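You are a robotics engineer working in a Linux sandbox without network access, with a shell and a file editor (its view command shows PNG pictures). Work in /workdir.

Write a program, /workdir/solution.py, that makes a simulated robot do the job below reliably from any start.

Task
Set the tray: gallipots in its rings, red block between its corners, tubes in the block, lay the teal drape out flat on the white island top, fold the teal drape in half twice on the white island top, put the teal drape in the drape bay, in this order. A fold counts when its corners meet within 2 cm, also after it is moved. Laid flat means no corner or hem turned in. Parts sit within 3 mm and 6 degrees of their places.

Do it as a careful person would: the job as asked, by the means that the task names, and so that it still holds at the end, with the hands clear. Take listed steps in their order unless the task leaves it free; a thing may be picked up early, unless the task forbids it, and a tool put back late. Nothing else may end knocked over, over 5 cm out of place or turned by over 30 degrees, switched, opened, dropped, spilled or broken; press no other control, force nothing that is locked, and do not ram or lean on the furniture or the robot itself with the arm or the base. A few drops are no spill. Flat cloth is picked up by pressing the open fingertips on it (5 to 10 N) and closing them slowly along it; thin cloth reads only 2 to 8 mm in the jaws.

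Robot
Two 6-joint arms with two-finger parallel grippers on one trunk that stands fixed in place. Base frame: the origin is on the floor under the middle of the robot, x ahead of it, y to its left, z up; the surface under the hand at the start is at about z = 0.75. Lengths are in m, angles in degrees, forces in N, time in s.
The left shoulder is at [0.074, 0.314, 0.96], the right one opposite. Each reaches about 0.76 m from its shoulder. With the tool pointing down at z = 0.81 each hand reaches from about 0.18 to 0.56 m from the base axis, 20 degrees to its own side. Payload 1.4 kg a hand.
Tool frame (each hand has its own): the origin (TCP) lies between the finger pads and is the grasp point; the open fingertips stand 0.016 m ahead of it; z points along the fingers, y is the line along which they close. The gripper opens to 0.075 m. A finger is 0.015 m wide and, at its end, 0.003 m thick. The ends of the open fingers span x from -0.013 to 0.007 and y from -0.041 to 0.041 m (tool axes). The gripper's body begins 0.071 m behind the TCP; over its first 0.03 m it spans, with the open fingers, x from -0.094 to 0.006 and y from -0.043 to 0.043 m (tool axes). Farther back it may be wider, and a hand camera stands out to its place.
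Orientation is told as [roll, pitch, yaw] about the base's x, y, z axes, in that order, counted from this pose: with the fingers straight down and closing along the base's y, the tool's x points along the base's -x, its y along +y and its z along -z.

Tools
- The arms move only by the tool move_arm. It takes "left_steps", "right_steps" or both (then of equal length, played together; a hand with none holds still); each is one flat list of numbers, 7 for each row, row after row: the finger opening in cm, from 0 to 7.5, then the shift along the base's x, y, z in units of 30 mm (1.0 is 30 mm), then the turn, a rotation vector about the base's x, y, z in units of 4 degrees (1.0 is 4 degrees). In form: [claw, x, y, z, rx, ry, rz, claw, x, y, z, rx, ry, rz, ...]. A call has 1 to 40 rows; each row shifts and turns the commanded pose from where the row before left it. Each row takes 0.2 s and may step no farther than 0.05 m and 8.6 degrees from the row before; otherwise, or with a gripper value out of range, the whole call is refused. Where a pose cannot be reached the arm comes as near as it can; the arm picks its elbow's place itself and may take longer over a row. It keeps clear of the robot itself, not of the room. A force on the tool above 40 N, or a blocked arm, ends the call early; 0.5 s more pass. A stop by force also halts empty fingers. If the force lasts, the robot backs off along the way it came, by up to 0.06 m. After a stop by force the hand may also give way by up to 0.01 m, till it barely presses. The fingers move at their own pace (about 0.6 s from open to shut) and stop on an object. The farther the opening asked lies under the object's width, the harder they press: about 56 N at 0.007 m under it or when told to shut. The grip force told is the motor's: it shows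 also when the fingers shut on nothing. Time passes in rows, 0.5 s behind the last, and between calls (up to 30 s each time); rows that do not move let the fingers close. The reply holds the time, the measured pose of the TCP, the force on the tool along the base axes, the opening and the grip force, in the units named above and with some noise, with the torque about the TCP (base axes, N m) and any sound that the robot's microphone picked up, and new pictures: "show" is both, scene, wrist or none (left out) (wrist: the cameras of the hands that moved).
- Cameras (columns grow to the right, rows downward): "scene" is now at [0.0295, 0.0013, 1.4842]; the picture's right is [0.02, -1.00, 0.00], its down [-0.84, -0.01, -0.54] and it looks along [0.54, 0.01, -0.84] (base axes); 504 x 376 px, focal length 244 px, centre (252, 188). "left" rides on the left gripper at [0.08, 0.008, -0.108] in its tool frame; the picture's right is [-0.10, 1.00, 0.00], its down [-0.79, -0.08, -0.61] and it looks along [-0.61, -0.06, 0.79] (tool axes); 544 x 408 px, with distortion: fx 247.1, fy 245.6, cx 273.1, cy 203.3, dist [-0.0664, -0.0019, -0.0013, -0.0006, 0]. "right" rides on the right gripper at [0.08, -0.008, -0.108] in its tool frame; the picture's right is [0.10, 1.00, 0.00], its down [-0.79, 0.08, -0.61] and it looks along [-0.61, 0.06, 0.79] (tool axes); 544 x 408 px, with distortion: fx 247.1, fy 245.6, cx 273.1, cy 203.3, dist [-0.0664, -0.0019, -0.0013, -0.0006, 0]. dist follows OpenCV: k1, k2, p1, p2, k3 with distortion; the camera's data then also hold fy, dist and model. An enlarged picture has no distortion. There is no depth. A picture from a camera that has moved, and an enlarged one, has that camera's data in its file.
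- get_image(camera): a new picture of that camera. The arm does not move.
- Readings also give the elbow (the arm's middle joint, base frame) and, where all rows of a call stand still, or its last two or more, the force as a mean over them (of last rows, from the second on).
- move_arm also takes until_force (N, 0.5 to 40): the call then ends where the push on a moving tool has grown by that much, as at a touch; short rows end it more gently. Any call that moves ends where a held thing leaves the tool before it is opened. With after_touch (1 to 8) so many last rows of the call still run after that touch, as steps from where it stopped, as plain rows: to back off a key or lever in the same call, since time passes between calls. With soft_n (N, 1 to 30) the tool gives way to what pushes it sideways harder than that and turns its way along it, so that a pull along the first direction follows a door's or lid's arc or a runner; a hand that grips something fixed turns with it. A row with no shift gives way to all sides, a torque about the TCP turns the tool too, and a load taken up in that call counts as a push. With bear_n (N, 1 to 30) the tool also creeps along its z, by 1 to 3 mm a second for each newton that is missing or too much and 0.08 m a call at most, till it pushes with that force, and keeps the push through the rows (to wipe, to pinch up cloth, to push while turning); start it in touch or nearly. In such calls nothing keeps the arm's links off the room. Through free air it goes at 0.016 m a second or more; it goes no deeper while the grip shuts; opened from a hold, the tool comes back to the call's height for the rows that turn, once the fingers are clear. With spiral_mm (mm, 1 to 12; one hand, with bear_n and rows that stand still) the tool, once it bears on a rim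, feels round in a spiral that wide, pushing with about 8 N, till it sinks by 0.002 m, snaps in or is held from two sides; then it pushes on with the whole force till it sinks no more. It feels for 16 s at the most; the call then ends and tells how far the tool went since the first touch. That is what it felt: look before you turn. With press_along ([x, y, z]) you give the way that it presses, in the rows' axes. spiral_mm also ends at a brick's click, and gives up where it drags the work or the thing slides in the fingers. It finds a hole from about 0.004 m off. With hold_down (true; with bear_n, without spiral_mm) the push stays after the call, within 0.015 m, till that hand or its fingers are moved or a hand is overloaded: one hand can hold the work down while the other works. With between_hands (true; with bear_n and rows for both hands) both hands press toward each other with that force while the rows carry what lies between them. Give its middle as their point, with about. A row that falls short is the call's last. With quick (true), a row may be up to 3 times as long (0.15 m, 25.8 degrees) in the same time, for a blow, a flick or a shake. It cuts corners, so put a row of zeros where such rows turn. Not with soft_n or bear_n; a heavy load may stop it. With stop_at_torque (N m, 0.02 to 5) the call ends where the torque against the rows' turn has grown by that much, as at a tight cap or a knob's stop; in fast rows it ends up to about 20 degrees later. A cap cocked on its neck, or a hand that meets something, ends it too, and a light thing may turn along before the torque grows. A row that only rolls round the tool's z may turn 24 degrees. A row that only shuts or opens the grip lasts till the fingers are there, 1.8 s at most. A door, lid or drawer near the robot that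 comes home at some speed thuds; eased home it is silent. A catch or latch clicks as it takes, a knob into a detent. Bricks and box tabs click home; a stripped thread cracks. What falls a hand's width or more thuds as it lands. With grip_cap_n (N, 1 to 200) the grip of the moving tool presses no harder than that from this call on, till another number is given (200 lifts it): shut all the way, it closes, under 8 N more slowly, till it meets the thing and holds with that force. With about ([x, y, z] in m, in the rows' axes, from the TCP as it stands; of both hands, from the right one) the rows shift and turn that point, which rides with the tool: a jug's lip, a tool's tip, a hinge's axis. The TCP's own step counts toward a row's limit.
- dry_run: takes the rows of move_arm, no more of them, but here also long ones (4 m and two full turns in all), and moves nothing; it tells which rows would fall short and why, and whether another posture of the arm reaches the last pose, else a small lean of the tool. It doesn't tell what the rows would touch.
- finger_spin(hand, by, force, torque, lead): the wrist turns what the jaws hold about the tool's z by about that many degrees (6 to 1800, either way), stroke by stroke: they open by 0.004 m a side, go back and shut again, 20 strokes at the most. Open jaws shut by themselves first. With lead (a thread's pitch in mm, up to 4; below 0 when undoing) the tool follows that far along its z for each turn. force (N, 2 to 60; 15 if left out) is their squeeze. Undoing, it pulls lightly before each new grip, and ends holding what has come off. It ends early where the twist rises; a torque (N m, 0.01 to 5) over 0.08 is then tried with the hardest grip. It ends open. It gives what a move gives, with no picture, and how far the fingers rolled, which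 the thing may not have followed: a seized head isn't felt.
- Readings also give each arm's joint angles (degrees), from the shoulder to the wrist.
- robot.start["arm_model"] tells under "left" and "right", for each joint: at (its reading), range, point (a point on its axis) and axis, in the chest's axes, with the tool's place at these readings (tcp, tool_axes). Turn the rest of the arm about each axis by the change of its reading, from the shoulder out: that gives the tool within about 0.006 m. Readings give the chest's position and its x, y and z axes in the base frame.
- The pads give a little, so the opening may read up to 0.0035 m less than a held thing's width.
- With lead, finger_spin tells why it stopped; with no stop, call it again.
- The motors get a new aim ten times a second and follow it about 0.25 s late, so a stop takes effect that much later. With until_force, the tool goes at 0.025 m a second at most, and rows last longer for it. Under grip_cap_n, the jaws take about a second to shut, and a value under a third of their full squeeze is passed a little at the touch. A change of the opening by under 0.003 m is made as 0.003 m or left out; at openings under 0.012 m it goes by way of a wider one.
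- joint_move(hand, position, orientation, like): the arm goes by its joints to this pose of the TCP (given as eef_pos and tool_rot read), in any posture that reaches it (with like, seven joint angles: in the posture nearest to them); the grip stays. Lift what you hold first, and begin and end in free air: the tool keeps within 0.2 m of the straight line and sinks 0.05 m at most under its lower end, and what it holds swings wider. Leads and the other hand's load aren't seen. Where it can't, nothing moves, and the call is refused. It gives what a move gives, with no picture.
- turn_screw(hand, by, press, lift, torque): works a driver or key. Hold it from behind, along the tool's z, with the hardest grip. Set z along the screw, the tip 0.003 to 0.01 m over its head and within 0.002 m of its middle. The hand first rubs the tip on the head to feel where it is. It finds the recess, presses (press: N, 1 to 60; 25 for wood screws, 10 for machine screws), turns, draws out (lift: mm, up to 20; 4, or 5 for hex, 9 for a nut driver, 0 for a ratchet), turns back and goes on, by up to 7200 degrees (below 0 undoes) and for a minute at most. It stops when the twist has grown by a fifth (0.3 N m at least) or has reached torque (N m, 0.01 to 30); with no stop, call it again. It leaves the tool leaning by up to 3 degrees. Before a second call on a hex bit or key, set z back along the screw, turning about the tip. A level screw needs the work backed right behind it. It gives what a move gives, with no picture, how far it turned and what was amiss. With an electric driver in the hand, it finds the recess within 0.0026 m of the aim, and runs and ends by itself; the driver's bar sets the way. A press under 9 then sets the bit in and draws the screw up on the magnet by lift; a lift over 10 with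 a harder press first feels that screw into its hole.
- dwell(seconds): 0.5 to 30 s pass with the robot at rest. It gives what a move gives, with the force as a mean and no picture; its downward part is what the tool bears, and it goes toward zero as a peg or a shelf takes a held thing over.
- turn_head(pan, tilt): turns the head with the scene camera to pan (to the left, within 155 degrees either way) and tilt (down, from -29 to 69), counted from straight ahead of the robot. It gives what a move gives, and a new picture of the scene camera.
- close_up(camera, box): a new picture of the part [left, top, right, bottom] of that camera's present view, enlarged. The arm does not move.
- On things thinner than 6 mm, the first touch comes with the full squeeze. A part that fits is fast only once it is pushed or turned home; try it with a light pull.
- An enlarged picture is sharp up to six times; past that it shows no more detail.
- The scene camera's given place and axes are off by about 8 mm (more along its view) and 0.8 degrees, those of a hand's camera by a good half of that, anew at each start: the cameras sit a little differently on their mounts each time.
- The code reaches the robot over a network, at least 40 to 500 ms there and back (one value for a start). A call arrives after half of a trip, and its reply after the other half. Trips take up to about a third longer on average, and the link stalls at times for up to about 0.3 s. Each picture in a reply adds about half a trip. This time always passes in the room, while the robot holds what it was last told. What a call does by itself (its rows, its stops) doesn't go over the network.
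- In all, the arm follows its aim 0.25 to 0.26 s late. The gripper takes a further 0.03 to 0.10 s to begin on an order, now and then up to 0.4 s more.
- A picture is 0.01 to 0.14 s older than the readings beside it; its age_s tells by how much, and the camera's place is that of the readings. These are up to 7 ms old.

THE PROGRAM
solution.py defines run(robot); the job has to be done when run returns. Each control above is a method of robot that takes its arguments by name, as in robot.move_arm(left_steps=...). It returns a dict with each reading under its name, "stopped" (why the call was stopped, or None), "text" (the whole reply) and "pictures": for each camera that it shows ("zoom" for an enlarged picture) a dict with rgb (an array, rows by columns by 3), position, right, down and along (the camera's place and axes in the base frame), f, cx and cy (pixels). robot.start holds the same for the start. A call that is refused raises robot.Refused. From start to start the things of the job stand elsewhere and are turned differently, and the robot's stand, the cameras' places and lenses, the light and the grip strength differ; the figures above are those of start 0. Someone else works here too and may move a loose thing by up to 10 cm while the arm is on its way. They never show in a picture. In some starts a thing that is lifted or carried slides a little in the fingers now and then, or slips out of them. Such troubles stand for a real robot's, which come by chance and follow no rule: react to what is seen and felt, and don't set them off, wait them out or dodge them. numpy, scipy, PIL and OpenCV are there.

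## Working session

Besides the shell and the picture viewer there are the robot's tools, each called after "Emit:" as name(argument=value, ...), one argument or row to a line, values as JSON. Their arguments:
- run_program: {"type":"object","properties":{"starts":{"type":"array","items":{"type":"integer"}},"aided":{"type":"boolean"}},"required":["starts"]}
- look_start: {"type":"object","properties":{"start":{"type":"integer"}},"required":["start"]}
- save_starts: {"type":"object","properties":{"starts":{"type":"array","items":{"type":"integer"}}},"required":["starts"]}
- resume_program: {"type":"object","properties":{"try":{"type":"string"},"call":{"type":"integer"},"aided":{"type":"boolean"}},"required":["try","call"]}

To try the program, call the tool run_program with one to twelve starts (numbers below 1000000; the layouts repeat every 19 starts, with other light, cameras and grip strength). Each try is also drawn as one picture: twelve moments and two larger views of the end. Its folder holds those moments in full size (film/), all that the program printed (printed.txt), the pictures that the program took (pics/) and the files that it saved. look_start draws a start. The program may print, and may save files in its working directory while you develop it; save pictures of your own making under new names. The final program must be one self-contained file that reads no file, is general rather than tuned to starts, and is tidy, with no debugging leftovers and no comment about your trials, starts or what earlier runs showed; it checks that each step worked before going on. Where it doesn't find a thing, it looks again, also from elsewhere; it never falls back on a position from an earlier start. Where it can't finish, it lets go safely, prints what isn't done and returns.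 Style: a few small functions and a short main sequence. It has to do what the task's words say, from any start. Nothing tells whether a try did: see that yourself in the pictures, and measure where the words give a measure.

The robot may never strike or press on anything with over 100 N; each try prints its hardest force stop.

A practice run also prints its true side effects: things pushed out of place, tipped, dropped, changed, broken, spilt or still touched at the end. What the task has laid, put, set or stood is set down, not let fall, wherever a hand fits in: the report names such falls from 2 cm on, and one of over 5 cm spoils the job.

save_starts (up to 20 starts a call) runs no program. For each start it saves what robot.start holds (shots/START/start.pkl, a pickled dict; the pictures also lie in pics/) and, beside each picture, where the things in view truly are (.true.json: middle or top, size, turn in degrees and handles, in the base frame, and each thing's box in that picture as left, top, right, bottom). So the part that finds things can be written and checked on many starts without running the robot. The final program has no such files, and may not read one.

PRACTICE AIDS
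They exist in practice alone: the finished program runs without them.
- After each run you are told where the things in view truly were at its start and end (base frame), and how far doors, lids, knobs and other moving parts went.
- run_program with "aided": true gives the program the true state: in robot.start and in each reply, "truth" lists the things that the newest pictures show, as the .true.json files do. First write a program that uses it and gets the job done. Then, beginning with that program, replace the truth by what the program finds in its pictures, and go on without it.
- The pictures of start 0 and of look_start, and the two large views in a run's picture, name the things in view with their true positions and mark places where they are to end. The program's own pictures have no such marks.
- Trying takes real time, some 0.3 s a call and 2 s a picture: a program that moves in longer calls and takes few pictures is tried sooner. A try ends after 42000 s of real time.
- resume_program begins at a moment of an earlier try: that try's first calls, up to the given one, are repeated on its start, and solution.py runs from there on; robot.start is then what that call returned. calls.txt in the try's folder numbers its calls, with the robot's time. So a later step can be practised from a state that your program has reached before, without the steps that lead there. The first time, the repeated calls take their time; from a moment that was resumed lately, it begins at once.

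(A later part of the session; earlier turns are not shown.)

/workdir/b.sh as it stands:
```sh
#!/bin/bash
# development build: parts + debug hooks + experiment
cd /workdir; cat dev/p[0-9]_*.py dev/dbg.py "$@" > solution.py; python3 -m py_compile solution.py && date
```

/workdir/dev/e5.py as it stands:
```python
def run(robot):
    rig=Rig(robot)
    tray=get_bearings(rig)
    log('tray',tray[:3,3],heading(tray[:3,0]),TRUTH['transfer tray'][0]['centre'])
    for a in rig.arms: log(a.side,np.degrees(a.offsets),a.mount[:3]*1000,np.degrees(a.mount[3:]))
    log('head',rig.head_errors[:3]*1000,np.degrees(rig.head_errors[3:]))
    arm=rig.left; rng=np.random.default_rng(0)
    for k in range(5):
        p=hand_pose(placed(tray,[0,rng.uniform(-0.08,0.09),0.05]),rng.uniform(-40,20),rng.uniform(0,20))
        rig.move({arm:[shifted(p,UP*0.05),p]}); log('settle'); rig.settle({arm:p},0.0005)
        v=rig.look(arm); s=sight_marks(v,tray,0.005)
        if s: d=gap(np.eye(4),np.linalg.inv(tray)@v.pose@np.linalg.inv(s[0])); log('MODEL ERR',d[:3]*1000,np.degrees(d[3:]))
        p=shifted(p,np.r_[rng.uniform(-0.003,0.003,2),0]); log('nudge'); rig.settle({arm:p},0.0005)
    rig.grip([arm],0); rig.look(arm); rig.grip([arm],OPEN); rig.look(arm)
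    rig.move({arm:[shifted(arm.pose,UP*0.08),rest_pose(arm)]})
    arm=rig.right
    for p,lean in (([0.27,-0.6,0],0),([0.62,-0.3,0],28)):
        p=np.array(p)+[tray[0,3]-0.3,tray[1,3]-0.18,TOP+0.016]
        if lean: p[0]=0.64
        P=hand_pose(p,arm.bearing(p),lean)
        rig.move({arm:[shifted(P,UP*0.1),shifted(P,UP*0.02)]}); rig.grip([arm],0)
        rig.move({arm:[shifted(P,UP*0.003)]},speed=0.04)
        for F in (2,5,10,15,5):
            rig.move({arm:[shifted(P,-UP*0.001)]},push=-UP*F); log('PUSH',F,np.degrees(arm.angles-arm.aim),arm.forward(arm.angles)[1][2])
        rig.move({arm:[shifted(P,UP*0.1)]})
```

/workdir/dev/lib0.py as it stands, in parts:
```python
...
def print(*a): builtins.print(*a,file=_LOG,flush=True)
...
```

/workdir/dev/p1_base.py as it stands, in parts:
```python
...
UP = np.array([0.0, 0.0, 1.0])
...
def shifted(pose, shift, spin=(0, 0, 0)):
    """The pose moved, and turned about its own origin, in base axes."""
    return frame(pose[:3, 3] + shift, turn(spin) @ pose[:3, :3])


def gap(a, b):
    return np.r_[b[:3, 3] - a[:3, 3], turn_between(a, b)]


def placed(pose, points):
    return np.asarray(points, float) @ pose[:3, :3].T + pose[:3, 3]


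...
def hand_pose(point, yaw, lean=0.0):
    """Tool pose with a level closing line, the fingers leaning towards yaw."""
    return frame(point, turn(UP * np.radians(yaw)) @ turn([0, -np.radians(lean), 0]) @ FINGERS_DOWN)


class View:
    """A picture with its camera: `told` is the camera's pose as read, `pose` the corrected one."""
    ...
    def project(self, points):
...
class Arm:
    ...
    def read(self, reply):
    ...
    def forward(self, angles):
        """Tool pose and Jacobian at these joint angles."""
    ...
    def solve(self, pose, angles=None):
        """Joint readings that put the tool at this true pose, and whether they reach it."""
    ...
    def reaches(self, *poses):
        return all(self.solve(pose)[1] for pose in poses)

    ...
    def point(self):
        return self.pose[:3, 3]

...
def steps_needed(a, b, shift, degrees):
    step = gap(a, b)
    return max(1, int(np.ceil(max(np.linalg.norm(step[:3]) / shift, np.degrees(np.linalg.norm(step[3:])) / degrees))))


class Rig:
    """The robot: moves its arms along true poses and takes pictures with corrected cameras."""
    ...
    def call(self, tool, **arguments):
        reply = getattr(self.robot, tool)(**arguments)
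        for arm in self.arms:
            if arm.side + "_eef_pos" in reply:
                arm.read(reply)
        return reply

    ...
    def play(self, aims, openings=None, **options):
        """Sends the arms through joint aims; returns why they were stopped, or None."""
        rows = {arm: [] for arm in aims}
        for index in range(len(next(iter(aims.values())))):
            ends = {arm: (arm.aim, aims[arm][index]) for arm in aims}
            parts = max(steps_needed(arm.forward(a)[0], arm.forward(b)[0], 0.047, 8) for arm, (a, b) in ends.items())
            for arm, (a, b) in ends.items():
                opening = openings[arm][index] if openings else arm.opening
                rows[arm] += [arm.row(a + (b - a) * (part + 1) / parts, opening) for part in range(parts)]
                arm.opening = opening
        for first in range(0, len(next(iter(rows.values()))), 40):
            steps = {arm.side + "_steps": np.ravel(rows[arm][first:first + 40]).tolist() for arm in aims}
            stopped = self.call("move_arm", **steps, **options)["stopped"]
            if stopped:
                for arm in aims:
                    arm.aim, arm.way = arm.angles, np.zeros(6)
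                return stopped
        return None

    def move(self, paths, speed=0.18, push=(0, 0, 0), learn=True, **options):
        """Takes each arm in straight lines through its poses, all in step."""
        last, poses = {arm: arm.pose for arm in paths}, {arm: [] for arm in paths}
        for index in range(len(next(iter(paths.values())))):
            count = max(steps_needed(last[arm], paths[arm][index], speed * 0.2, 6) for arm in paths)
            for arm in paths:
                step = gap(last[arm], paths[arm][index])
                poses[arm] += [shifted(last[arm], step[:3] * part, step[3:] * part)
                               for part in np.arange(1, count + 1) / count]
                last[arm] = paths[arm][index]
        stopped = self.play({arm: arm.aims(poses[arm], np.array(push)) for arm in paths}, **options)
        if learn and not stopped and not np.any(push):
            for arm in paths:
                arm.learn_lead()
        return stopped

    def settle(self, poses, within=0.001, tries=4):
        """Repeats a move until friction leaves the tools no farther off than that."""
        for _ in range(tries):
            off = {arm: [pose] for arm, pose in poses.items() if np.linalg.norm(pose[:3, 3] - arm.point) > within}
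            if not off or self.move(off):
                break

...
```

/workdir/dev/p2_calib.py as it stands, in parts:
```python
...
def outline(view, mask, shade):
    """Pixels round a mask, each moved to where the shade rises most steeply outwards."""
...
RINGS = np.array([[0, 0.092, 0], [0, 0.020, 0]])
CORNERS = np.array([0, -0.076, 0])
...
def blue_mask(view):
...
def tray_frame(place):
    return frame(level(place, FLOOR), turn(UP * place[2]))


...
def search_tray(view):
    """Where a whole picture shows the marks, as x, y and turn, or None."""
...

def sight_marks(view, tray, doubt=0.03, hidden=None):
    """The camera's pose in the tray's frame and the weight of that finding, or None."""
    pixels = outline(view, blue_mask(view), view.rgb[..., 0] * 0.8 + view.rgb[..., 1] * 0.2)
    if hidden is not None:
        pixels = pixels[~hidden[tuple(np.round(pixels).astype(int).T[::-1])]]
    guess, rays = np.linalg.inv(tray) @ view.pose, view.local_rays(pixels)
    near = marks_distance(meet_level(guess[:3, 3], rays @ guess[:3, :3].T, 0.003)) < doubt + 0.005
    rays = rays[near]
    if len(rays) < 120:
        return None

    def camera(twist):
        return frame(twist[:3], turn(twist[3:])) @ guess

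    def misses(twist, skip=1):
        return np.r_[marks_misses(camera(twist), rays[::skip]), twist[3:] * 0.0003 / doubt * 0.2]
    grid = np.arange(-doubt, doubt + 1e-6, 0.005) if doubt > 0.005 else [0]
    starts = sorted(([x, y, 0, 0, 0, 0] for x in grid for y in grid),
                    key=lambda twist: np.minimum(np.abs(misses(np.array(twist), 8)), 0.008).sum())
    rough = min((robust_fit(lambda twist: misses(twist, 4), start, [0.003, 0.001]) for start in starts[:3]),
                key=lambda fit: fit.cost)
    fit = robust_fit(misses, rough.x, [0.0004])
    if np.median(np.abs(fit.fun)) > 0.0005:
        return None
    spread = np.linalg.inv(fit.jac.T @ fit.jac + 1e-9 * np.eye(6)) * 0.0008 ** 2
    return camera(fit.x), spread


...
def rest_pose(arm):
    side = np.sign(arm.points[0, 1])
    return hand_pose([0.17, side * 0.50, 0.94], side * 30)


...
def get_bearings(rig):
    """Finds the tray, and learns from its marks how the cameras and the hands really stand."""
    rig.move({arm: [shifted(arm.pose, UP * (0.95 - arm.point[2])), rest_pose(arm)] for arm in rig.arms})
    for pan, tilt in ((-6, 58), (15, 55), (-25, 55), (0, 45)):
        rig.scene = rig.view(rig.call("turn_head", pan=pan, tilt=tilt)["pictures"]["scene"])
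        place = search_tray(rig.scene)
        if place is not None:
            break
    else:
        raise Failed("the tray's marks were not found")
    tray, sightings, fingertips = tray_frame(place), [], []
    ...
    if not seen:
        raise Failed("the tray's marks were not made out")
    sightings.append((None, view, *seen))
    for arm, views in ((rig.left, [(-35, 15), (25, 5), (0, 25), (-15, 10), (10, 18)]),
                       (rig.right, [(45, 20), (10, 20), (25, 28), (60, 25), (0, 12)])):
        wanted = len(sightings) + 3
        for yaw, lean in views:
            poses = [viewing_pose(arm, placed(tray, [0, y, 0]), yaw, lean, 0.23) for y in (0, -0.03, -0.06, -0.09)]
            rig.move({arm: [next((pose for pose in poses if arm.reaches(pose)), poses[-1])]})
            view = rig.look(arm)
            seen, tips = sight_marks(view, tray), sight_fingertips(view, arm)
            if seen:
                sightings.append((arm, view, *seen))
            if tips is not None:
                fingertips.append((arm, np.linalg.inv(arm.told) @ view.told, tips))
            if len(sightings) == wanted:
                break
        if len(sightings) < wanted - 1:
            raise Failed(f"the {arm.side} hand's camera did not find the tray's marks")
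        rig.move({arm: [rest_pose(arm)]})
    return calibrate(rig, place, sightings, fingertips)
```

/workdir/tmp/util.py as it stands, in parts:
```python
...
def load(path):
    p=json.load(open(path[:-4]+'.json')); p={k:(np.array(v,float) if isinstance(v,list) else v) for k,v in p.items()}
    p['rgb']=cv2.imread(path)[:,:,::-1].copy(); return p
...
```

View /workdir/tmp/m.png

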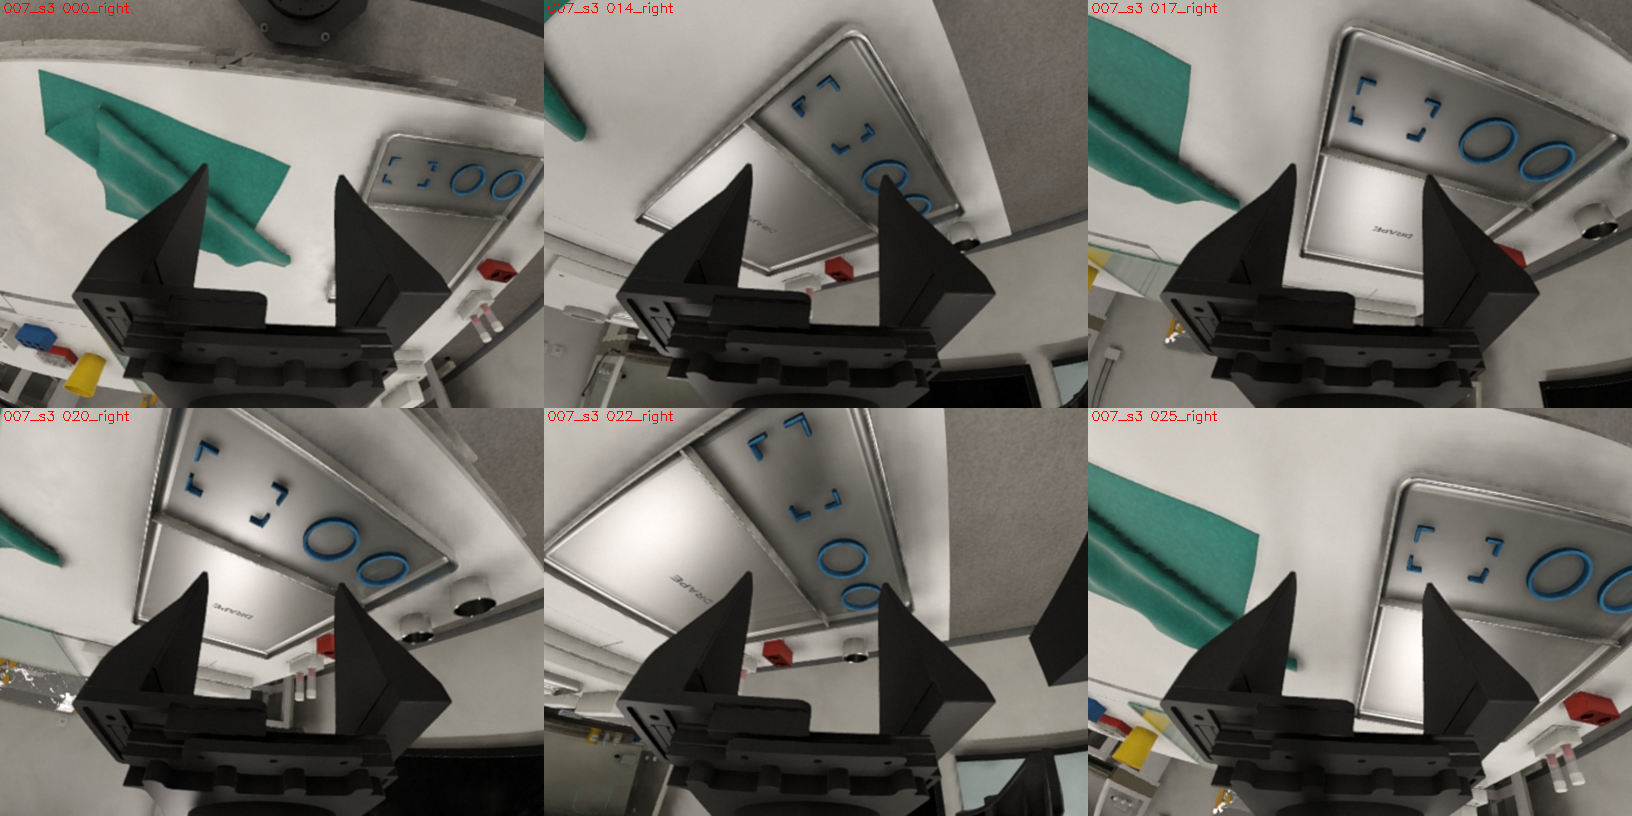

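View /workdir/runs/007_start14/film.png

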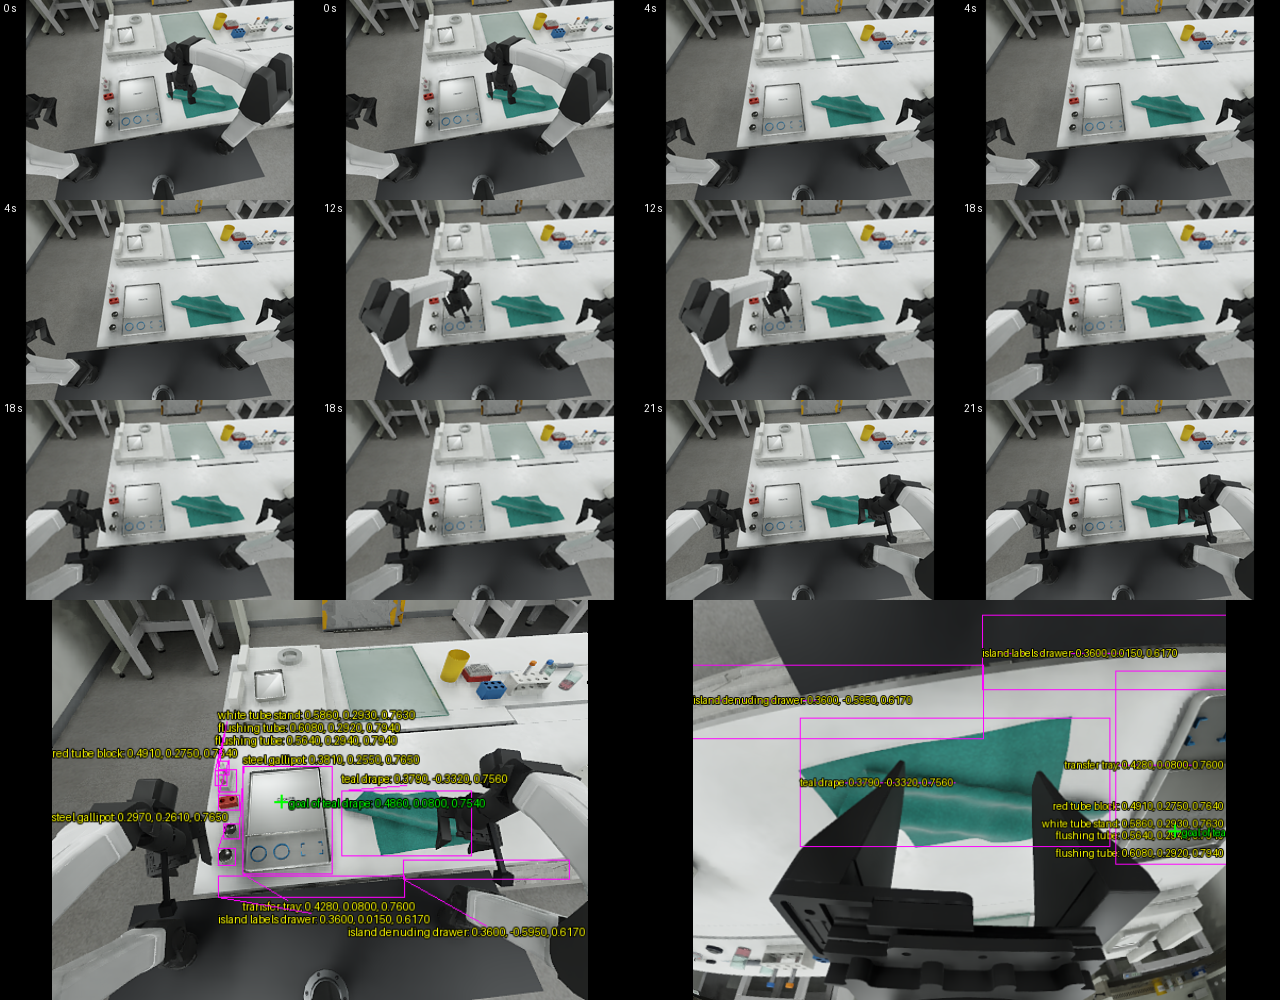

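```bash
cd /workdir && cat > tmp/dev.py <<'EOF'
import sys,glob,pickle,numpy as np,cv2
np.set_printoptions(precision=4,suppress=True,linewidth=200)
src=''.join(open(f).read() for f in sorted(glob.glob('/workdir/dev/p[0-9]_*.py')))
exec(compile(src,'sol','exec'),globals())
def lv(run,n,true=True):
    d=pickle.load(open(f'/workdir/runs/{run}/view_{n:03d}.pkl','rb'))
    v=View(d['picture'],lambda c:d['pose']); v.d=d
    return v
def bgr(v): return np.clip(v.rgb[...,::-1],0,255).astype(np.uint8).copy()
def tile(ims,cols,out='/workdir/tmp/m.png'):
    h=max(i.shape[0] for i in ims); w=max(i.shape[1] for i in ims); rows=-(-len(ims)//cols)
    M=np.zeros((rows*h,cols*w,3),np.uint8)
    for k,im in enumerate(ims):
        if im.ndim==2: im=np.dstack([im]*3)
        r,c=divmod(k,cols); M[r*h:r*h+im.shape[0],c*w:c*w+im.shape[1]]=im
    cv2.imwrite(out,M)
def dots(im,px,col=(0,0,255),sc=1,r=0):
    for p in np.reshape(px,(-1,2)):
        q=(p+0.5)*sc-0.5
        if r: cv2.circle(im,(int(round(q[0])),int(round(q[1]))),r,col,1)
        elif 0<=round(q[1])<im.shape[0] and 0<=round(q[0])<im.shape[1]: im[int(round(q[1])),int(round(q[0]))]=col
    return im
EOF
cat > tmp/t1.py <<'EOF'
exec(open('/workdir/tmp/dev.py').read())
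sc=lv('007_start3',2); place=search_tray(sc); print(place); tray=tray_frame(place)
ims=[]
for n in (5,7,9,12,14,16,18,20):
    v=lv('007_start3',n)
    s=sight_marks(v,tray); s2=sight_marks(v,tray,0.06)
    print(n,None if s is None else gap(np.linalg.inv(tray)@v.pose,s[0]),None if s2 is None else gap(np.linalg.inv(tray)@v.pose,s2[0]))
    im=bgr(v); dots(im,outline(v,blue_mask(v),v.rgb[...,0]*.8+v.rgb[...,1]*.2)); dots(im,v.project(placed(tray,np.r_[RINGS,[CORNERS]])),(0,255,0),r=3); ims.append(im)
tile(ims[2:],3)
EOF
python3 tmp/t1.py
```

```text
[0.344 0.214 0.   ]
5 [ 0.0089 -0.0006  0.0075  0.0317  0.0765 -0.0779] [ 0.0089 -0.0006  0.0075  0.0317  0.0766 -0.0779]
7 [-0.0032 -0.0008  0.0115  0.0066  0.0886 -0.0838] [-0.0032 -0.0008  0.0115  0.0066  0.0886 -0.0838]
9 [-0.0003  0.0038  0.0058  0.0549  0.0955 -0.0789] [-0.0011  0.0043  0.0054  0.053   0.0914 -0.0796]
12 None [ 0.0069 -0.0336  0.0047 -0.0705  0.0618  0.0041]
14 None [ 0.005  -0.032   0.0037 -0.0765  0.063  -0.0017]
16 None [ 0.0059 -0.0328  0.0009 -0.0866  0.058   0.0028]
18 None [ 0.0047 -0.0321  0.0015 -0.076   0.047   0.0108]
20 None [ 0.0024 -0.0299  0.0059 -0.0599  0.0698 -0.0014]
```

View /workdir/tmp/m.png

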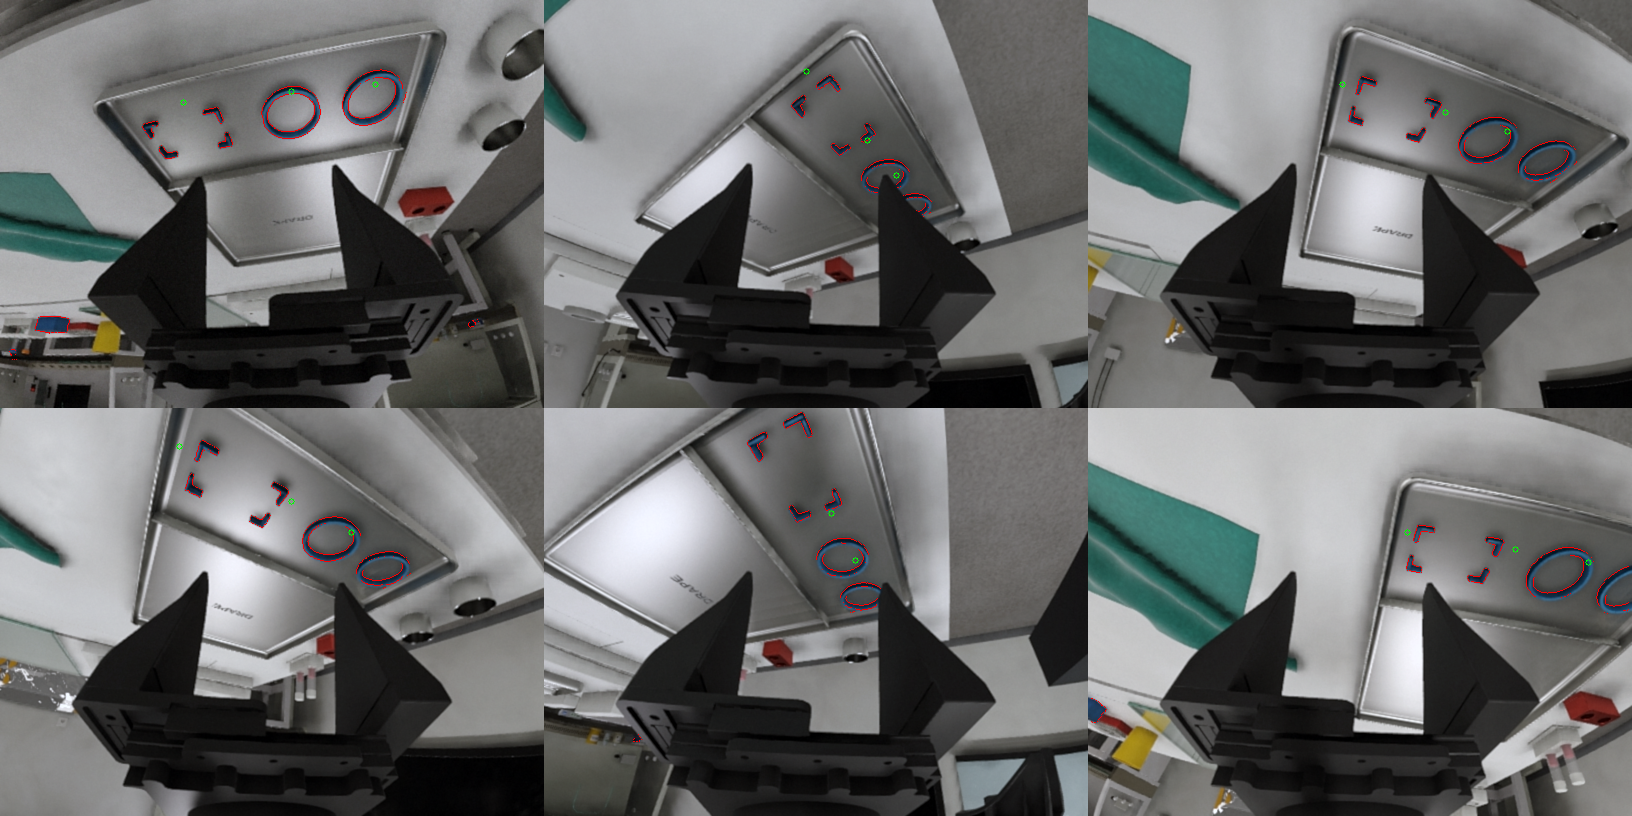

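```bash
cd /workdir && python3 - <<'EOF'
import re
s=open('dev/p1_base.py').read()
s=s.replace('''            stopped = self.call("move_arm", **steps, **options)["stopped"]
            if stopped:
''','''            reply = self.call("move_arm", **steps, **options)
            stopped = reply["stopped"] or ("out of reach" if "out of reach" in reply["text"] else None)
            if stopped:
''')
s=s.replace('''    def settle(self,''','''    def travel(self, goals, **options):
        """Swings each arm through the free air to its pose, round its own base and evenly in height."""
        ends = {arm: (arm.angles, arm.solve(pose)[0]) for arm, pose in goals.items()}
        count = max(max(steps_needed(arm.pose, goals[arm], 0.033, 5.5), int(np.abs(b - a).max() / 0.11))
                    for arm, (a, b) in ends.items())
        paths = {arm: [arm.forward(angles + arm.offsets)[0] for angles in np.linspace(a, b, count + 1)[1:]]
                 for arm, (a, b) in ends.items()}
        for arm, path in paths.items():
            for pose, z in zip(path, np.linspace(arm.point[2], path[-1][2, 3], count + 1)[1:]):
                pose[2, 3] = z
        return self.move(paths, speed=0.23, **options)

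    def settle(self,''')
s=s.replace("paths[arm][index], speed * 0.2, 6)","paths[arm][index], speed * 0.2, 7.5)")
open('dev/p1_base.py','w').write(s)
s=open('dev/p2_calib.py').read()
s=s.replace("rig.move({arm: [shifted(arm.pose, UP * (0.95 - arm.point[2])), rest_pose(arm)] for arm in rig.arms})","rig.travel({arm: rest_pose(arm) for arm in rig.arms})")
s=s.replace("rig.move({arm: [next((pose for pose in poses if arm.reaches(pose)), poses[-1])]})","rig.travel({arm: next((pose for pose in poses if arm.reaches(pose)), poses[-1])})")
s=s.replace("rig.move({arm: [rest_pose(arm)]})","rig.travel({arm: rest_pose(arm)})")
s=s.replace("def sight_marks(view, tray, doubt=0.03,","def sight_marks(view, tray, doubt=0.07,")
s=s.replace("twist[3:] * 0.0003 / doubt * 0.2]","twist[3:] * 0.00006 / min(doubt, 0.03)]")
s=s.replace("hand_pose([0.17, side * 0.50, 0.94], side * 30)","hand_pose([0.17, side * 0.53, 0.94], side * 50)")
open('dev/p2_calib.py','w').write(s)
s=open('dev/e5.py').read()
s=s.replace("rig.move({arm:[shifted(p,UP*0.05),p]}); log","rig.travel({arm:shifted(p,UP*0.05)}); rig.move({arm:[p]}); log")
s=s.replace("rig.move({arm:[shifted(arm.pose,UP*0.08),rest_pose(arm)]})","rig.move({arm:[shifted(arm.pose,UP*0.08)]}); rig.travel({arm:rest_pose(arm)})")
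s=s.replace("rig.move({arm:[shifted(P,UP*0.1),shifted(P,UP*0.02)]});","rig.travel({arm:shifted(P,UP*0.1)}); rig.move({arm:[shifted(P,UP*0.02)]});")
open('dev/e5.py','w').write(s)
EOF
./b.sh dev/e5.py
```

```text
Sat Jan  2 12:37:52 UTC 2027
```

Emit:
run_program(
  starts=[3,14,10],
  aided=true,
)

```text
start 3: the program ran to its end; ended at 154 s after 95 calls; force stops 0; side effects: none; picture: runs/008_start3/film.png
truly, at the start (base frame, m): steel gallipot middle [0.314, 0.423, 0.765], turned 122.0 degrees; steel gallipot middle [0.399, 0.449, 0.765], turned -63.0 degrees; red tube block middle [0.531, 0.421, 0.764], turned -99.0 degrees; flushing tube middle [0.629, 0.447, 0.794], turned -86.0 degrees; flushing tube middle [0.673, 0.45, 0.794], turned -86.0 degrees; teal drape middle [0.429, -0.178, 0.756], its own corners [[0.363, -0.015, 0.751], [0.259, -0.352, 0.751], [0.479, -0.318, 0.751], [0.58, 0.004, 0.751]], 47% lying open; white island top top [0.525, -0.115, 0.75], turned -90.0 degrees; drape bay top [0.536, 0.23, 0.754], turned -90.0 degrees; transfer tray middle [0.478, 0.23, 0.76], turned -90.0 degrees; island labels drawer middle [0.41, 0.165, 0.617], slid to 0.0 (shut 0.0, open 0.361)
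truly, at the end (base frame, m): steel gallipot middle [0.314, 0.423, 0.765], turned 122.0 degrees; steel gallipot middle [0.399, 0.449, 0.765], turned -63.0 degrees; red tube block middle [0.531, 0.421, 0.764], turned -99.0 degrees; flushing tube middle [0.629, 0.447, 0.794], turned -86.0 degrees; flushing tube middle [0.673, 0.45, 0.794], turned -86.0 degrees; teal drape middle [0.429, -0.178, 0.756], its own corners [[0.363, -0.015, 0.751], [0.259, -0.352, 0.751], [0.479, -0.318, 0.751], [0.58, 0.004, 0.751]], 47% lying open; white island top top [0.525, -0.115, 0.75], turned -90.0 degrees; drape bay top [0.536, 0.23, 0.754], turned -90.0 degrees; island third cable flap middle [0.882, -0.488, 0.742], turned to -0.0 degrees (shut 0.0, open 95.0); island fourth cable flap middle [0.858, 0.037, 0.742], turned to -0.0 degrees (shut 0.0, open 95.0); island denuding drawer middle [0.41, -0.445, 0.617], slid to 0.0 (shut 0.0, open 0.361); transfer tray middle [0.478, 0.23, 0.76], turned -90.0 degrees
truly, parts that move: island labels drawer slides from 0 (shut) to 361 (open) mm: 0 at the start, 0 to 0 on the way, 0 at the end; yellow carry incubator lid turns from 0 (shut) to 95 (open) degrees: -0 at the start, -0 to -0 on the way, -0 at the end; island denuding drawer slides from 0 (shut) to 361 (open) mm: 0 at the start, 0 to 0 on the way, 0 at the end; island tissue drawer slides from 0 (shut) to 361 (open) mm: 0 at the start, 0 to 0 on the way, 0 at the end; yellow carry incubator latch turns from 0 (shut) to 90 (open) degrees: 0 at the start, 0 to 0 on the way, 0 at the end; island blocks drawer slides from 0 (shut) to 361 (open) mm: 0 at the start, 0 to 0 on the way, 0 at the end; island third cable flap turns from 0 (shut) to 95 (open) degrees: -0 at the start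, -0 to -0 on the way, -0 at the end; island fourth cable flap turns from 0 (shut) to 95 (open) degrees: -0 at the start, -0 to -0 on the way, -0 at the end

start 14: the program ran to its end; ended at 132 s after 90 calls; force stops 0; side effects: none; picture: runs/008_start14/film.png
truly, at the start (base frame, m): steel gallipot middle [0.297, 0.261, 0.765], turned -72.0 degrees; steel gallipot middle [0.381, 0.255, 0.765], turned 105.0 degrees; red tube block middle [0.491, 0.275, 0.764], turned -83.0 degrees; flushing tube middle [0.564, 0.294, 0.794], turned -93.0 degrees; flushing tube middle [0.608, 0.292, 0.794], turned -93.0 degrees; teal drape middle [0.379, -0.332, 0.756], its own corners [[0.26, -0.202, 0.751], [0.279, -0.554, 0.751], [0.473, -0.445, 0.751], [0.458, -0.109, 0.751]], 47% lying open; white island top top [0.475, -0.265, 0.75], turned -90.0 degrees; drape bay top [0.486, 0.08, 0.754], turned -90.0 degrees; transfer tray middle [0.428, 0.08, 0.76], turned -90.0 degrees; island labels drawer middle [0.36, 0.015, 0.617], slid to 0.0 (shut 0.0, open 0.361); white tube stand middle [0.586, 0.293, 0.763], turned -93.0 degrees
truly, at the end (base frame, m): steel gallipot middle [0.297, 0.261, 0.765], turned -72.0 degrees; steel gallipot middle [0.381, 0.255, 0.765], turned 105.0 degrees; red tube block middle [0.491, 0.275, 0.764], turned -83.0 degrees; flushing tube middle [0.564, 0.294, 0.794], turned -93.0 degrees; flushing tube middle [0.608, 0.292, 0.794], turned -93.0 degrees; teal drape middle [0.379, -0.332, 0.756], its own corners [[0.26, -0.202, 0.751], [0.279, -0.554, 0.751], [0.473, -0.445, 0.751], [0.458, -0.109, 0.751]], 47% lying open; white island top top [0.475, -0.265, 0.75], turned -90.0 degrees; drape bay top [0.486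, 0.08, 0.754], turned -90.0 degrees; island third cable flap middle [0.832, -0.638, 0.742], turned to -0.0 degrees (shut 0.0, open 95.0); island fourth cable flap middle [0.808, -0.112, 0.742], turned to -0.0 degrees (shut 0.0, open 95.0); island denuding drawer middle [0.36, -0.595, 0.617], slid to 0.0 (shut 0.0, open 0.361)
truly, parts that move: island labels drawer slides from 0 (shut) to 361 (open) mm: 0 at the start, 0 to 0 on the way, 0 at the end; island denuding drawer slides from 0 (shut) to 361 (open) mm: 0 at the start, 0 to 0 on the way, 0 at the end; island tissue drawer slides from 0 (shut) to 361 (open) mm: 0 at the start, 0 to 0 on the way, 0 at the end; yellow carry incubator lid turns from 0 (shut) to 95 (open) degrees: -0 at the start, -0 to -0 on the way, -0 at the end; yellow carry incubator latch turns from 0 (shut) to 90 (open) degrees: 0 at the start, 0 to 0 on the way, 0 at the end; island blocks drawer slides from 0 (shut) to 361 (open) mm: 0 at the start, 0 to 0 on the way, 0 at the end; island third cable flap turns from 0 (shut) to 95 (open) degrees: -0 at the start, -0 to -0 on the way, -0 at the end; island fourth cable flap turns from 0 (shut) to 95 (open) degrees: -0 at the start, -0 to -0 on the way, -0 at the end

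start 10: the program ran to its end; ended at 117 s after 90 calls; force stops 0; side effects: none; picture: runs/008_start10/film.png
truly, at the start (base frame, m): steel gallipot middle [0.323, 0.312, 0.765], turned 144.0 degrees; steel gallipot middle [0.421, 0.3, 0.765], turned -82.0 degrees; red tube block middle [0.497, 0.337, 0.764], turned -100.0 degrees; flushing tube middle [0.571, 0.342, 0.794], turned -99.0 degrees; flushing tube middle [0.615, 0.335, 0.794], turned -99.0 degrees; teal drape middle [0.485, -0.261, 0.756], its own corners [[0.338, -0.164, 0.751], [0.444, -0.501, 0.751], [0.605, -0.347, 0.751], [0.507, -0.026, 0.751]], 47% lying open; white island top top [0.525, -0.215, 0.75], turned -90.0 degrees; drape bay top [0.536, 0.13, 0.754], turned -90.0 degrees; transfer tray middle [0.478, 0.13, 0.76], turned -90.0 degrees; island labels drawer middle [0.41, 0.065, 0.617], slid to 0.0 (shut 0.0, open 0.361); white tube stand middle [0.593, 0.339, 0.763], turned -99.0 degrees
truly, at the end (base frame, m): steel gallipot middle [0.323, 0.312, 0.765], turned 144.0 degrees; steel gallipot middle [0.421, 0.3, 0.765], turned -82.0 degrees; red tube block middle [0.497, 0.337, 0.764], turned -100.0 degrees; flushing tube middle [0.571, 0.342, 0.794], turned -99.0 degrees; flushing tube middle [0.615, 0.335, 0.794], turned -99.0 degrees; teal drape middle [0.485, -0.261, 0.756], its own corners [[0.338, -0.164, 0.751], [0.444, -0.501, 0.751], [0.605, -0.347, 0.751], [0.507, -0.026, 0.751]], 47% lying open; white island top top [0.525, -0.215, 0.75], turned -90.0 degrees; drape bay top [0.536, 0.13, 0.754], turned -90.0 degrees; island third cable flap middle [0.882, -0.588, 0.742], turned to -0.0 degrees (shut 0.0, open 95.0); island fourth cable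 flap middle [0.858, -0.062, 0.742], turned to -0.0 degrees (shut 0.0, open 95.0); island denuding drawer middle [0.41, -0.545, 0.617], slid to 0.0 (shut 0.0, open 0.361)
truly, parts that move: island labels drawer slides from 0 (shut) to 361 (open) mm: 0 at the start, 0 to 0 on the way, 0 at the end; island denuding drawer slides from 0 (shut) to 361 (open) mm: 0 at the start, 0 to 0 on the way, 0 at the end; island tissue drawer slides from 0 (shut) to 361 (open) mm: 0 at the start, 0 to 0 on the way, 0 at the end; yellow carry incubator lid turns from 0 (shut) to 95 (open) degrees: -0 at the start, -0 to -0 on the way, -0 at the end; yellow carry incubator latch turns from 0 (shut) to 90 (open) degrees: 0 at the start, 0 to 0 on the way, 0 at the end; island blocks drawer slides from 0 (shut) to 361 (open) mm: 0 at the start, 0 to 0 on the way, 0 at the end; island fourth cable flap turns from 0 (shut) to 95 (open) degrees: -0 at the start, -0 to -0 on the way, -0 at the end; island third cable flap turns from 0 (shut) to 95 (open) degrees: -0 at the start, -0 to -0 on the way, -0 at the end
```

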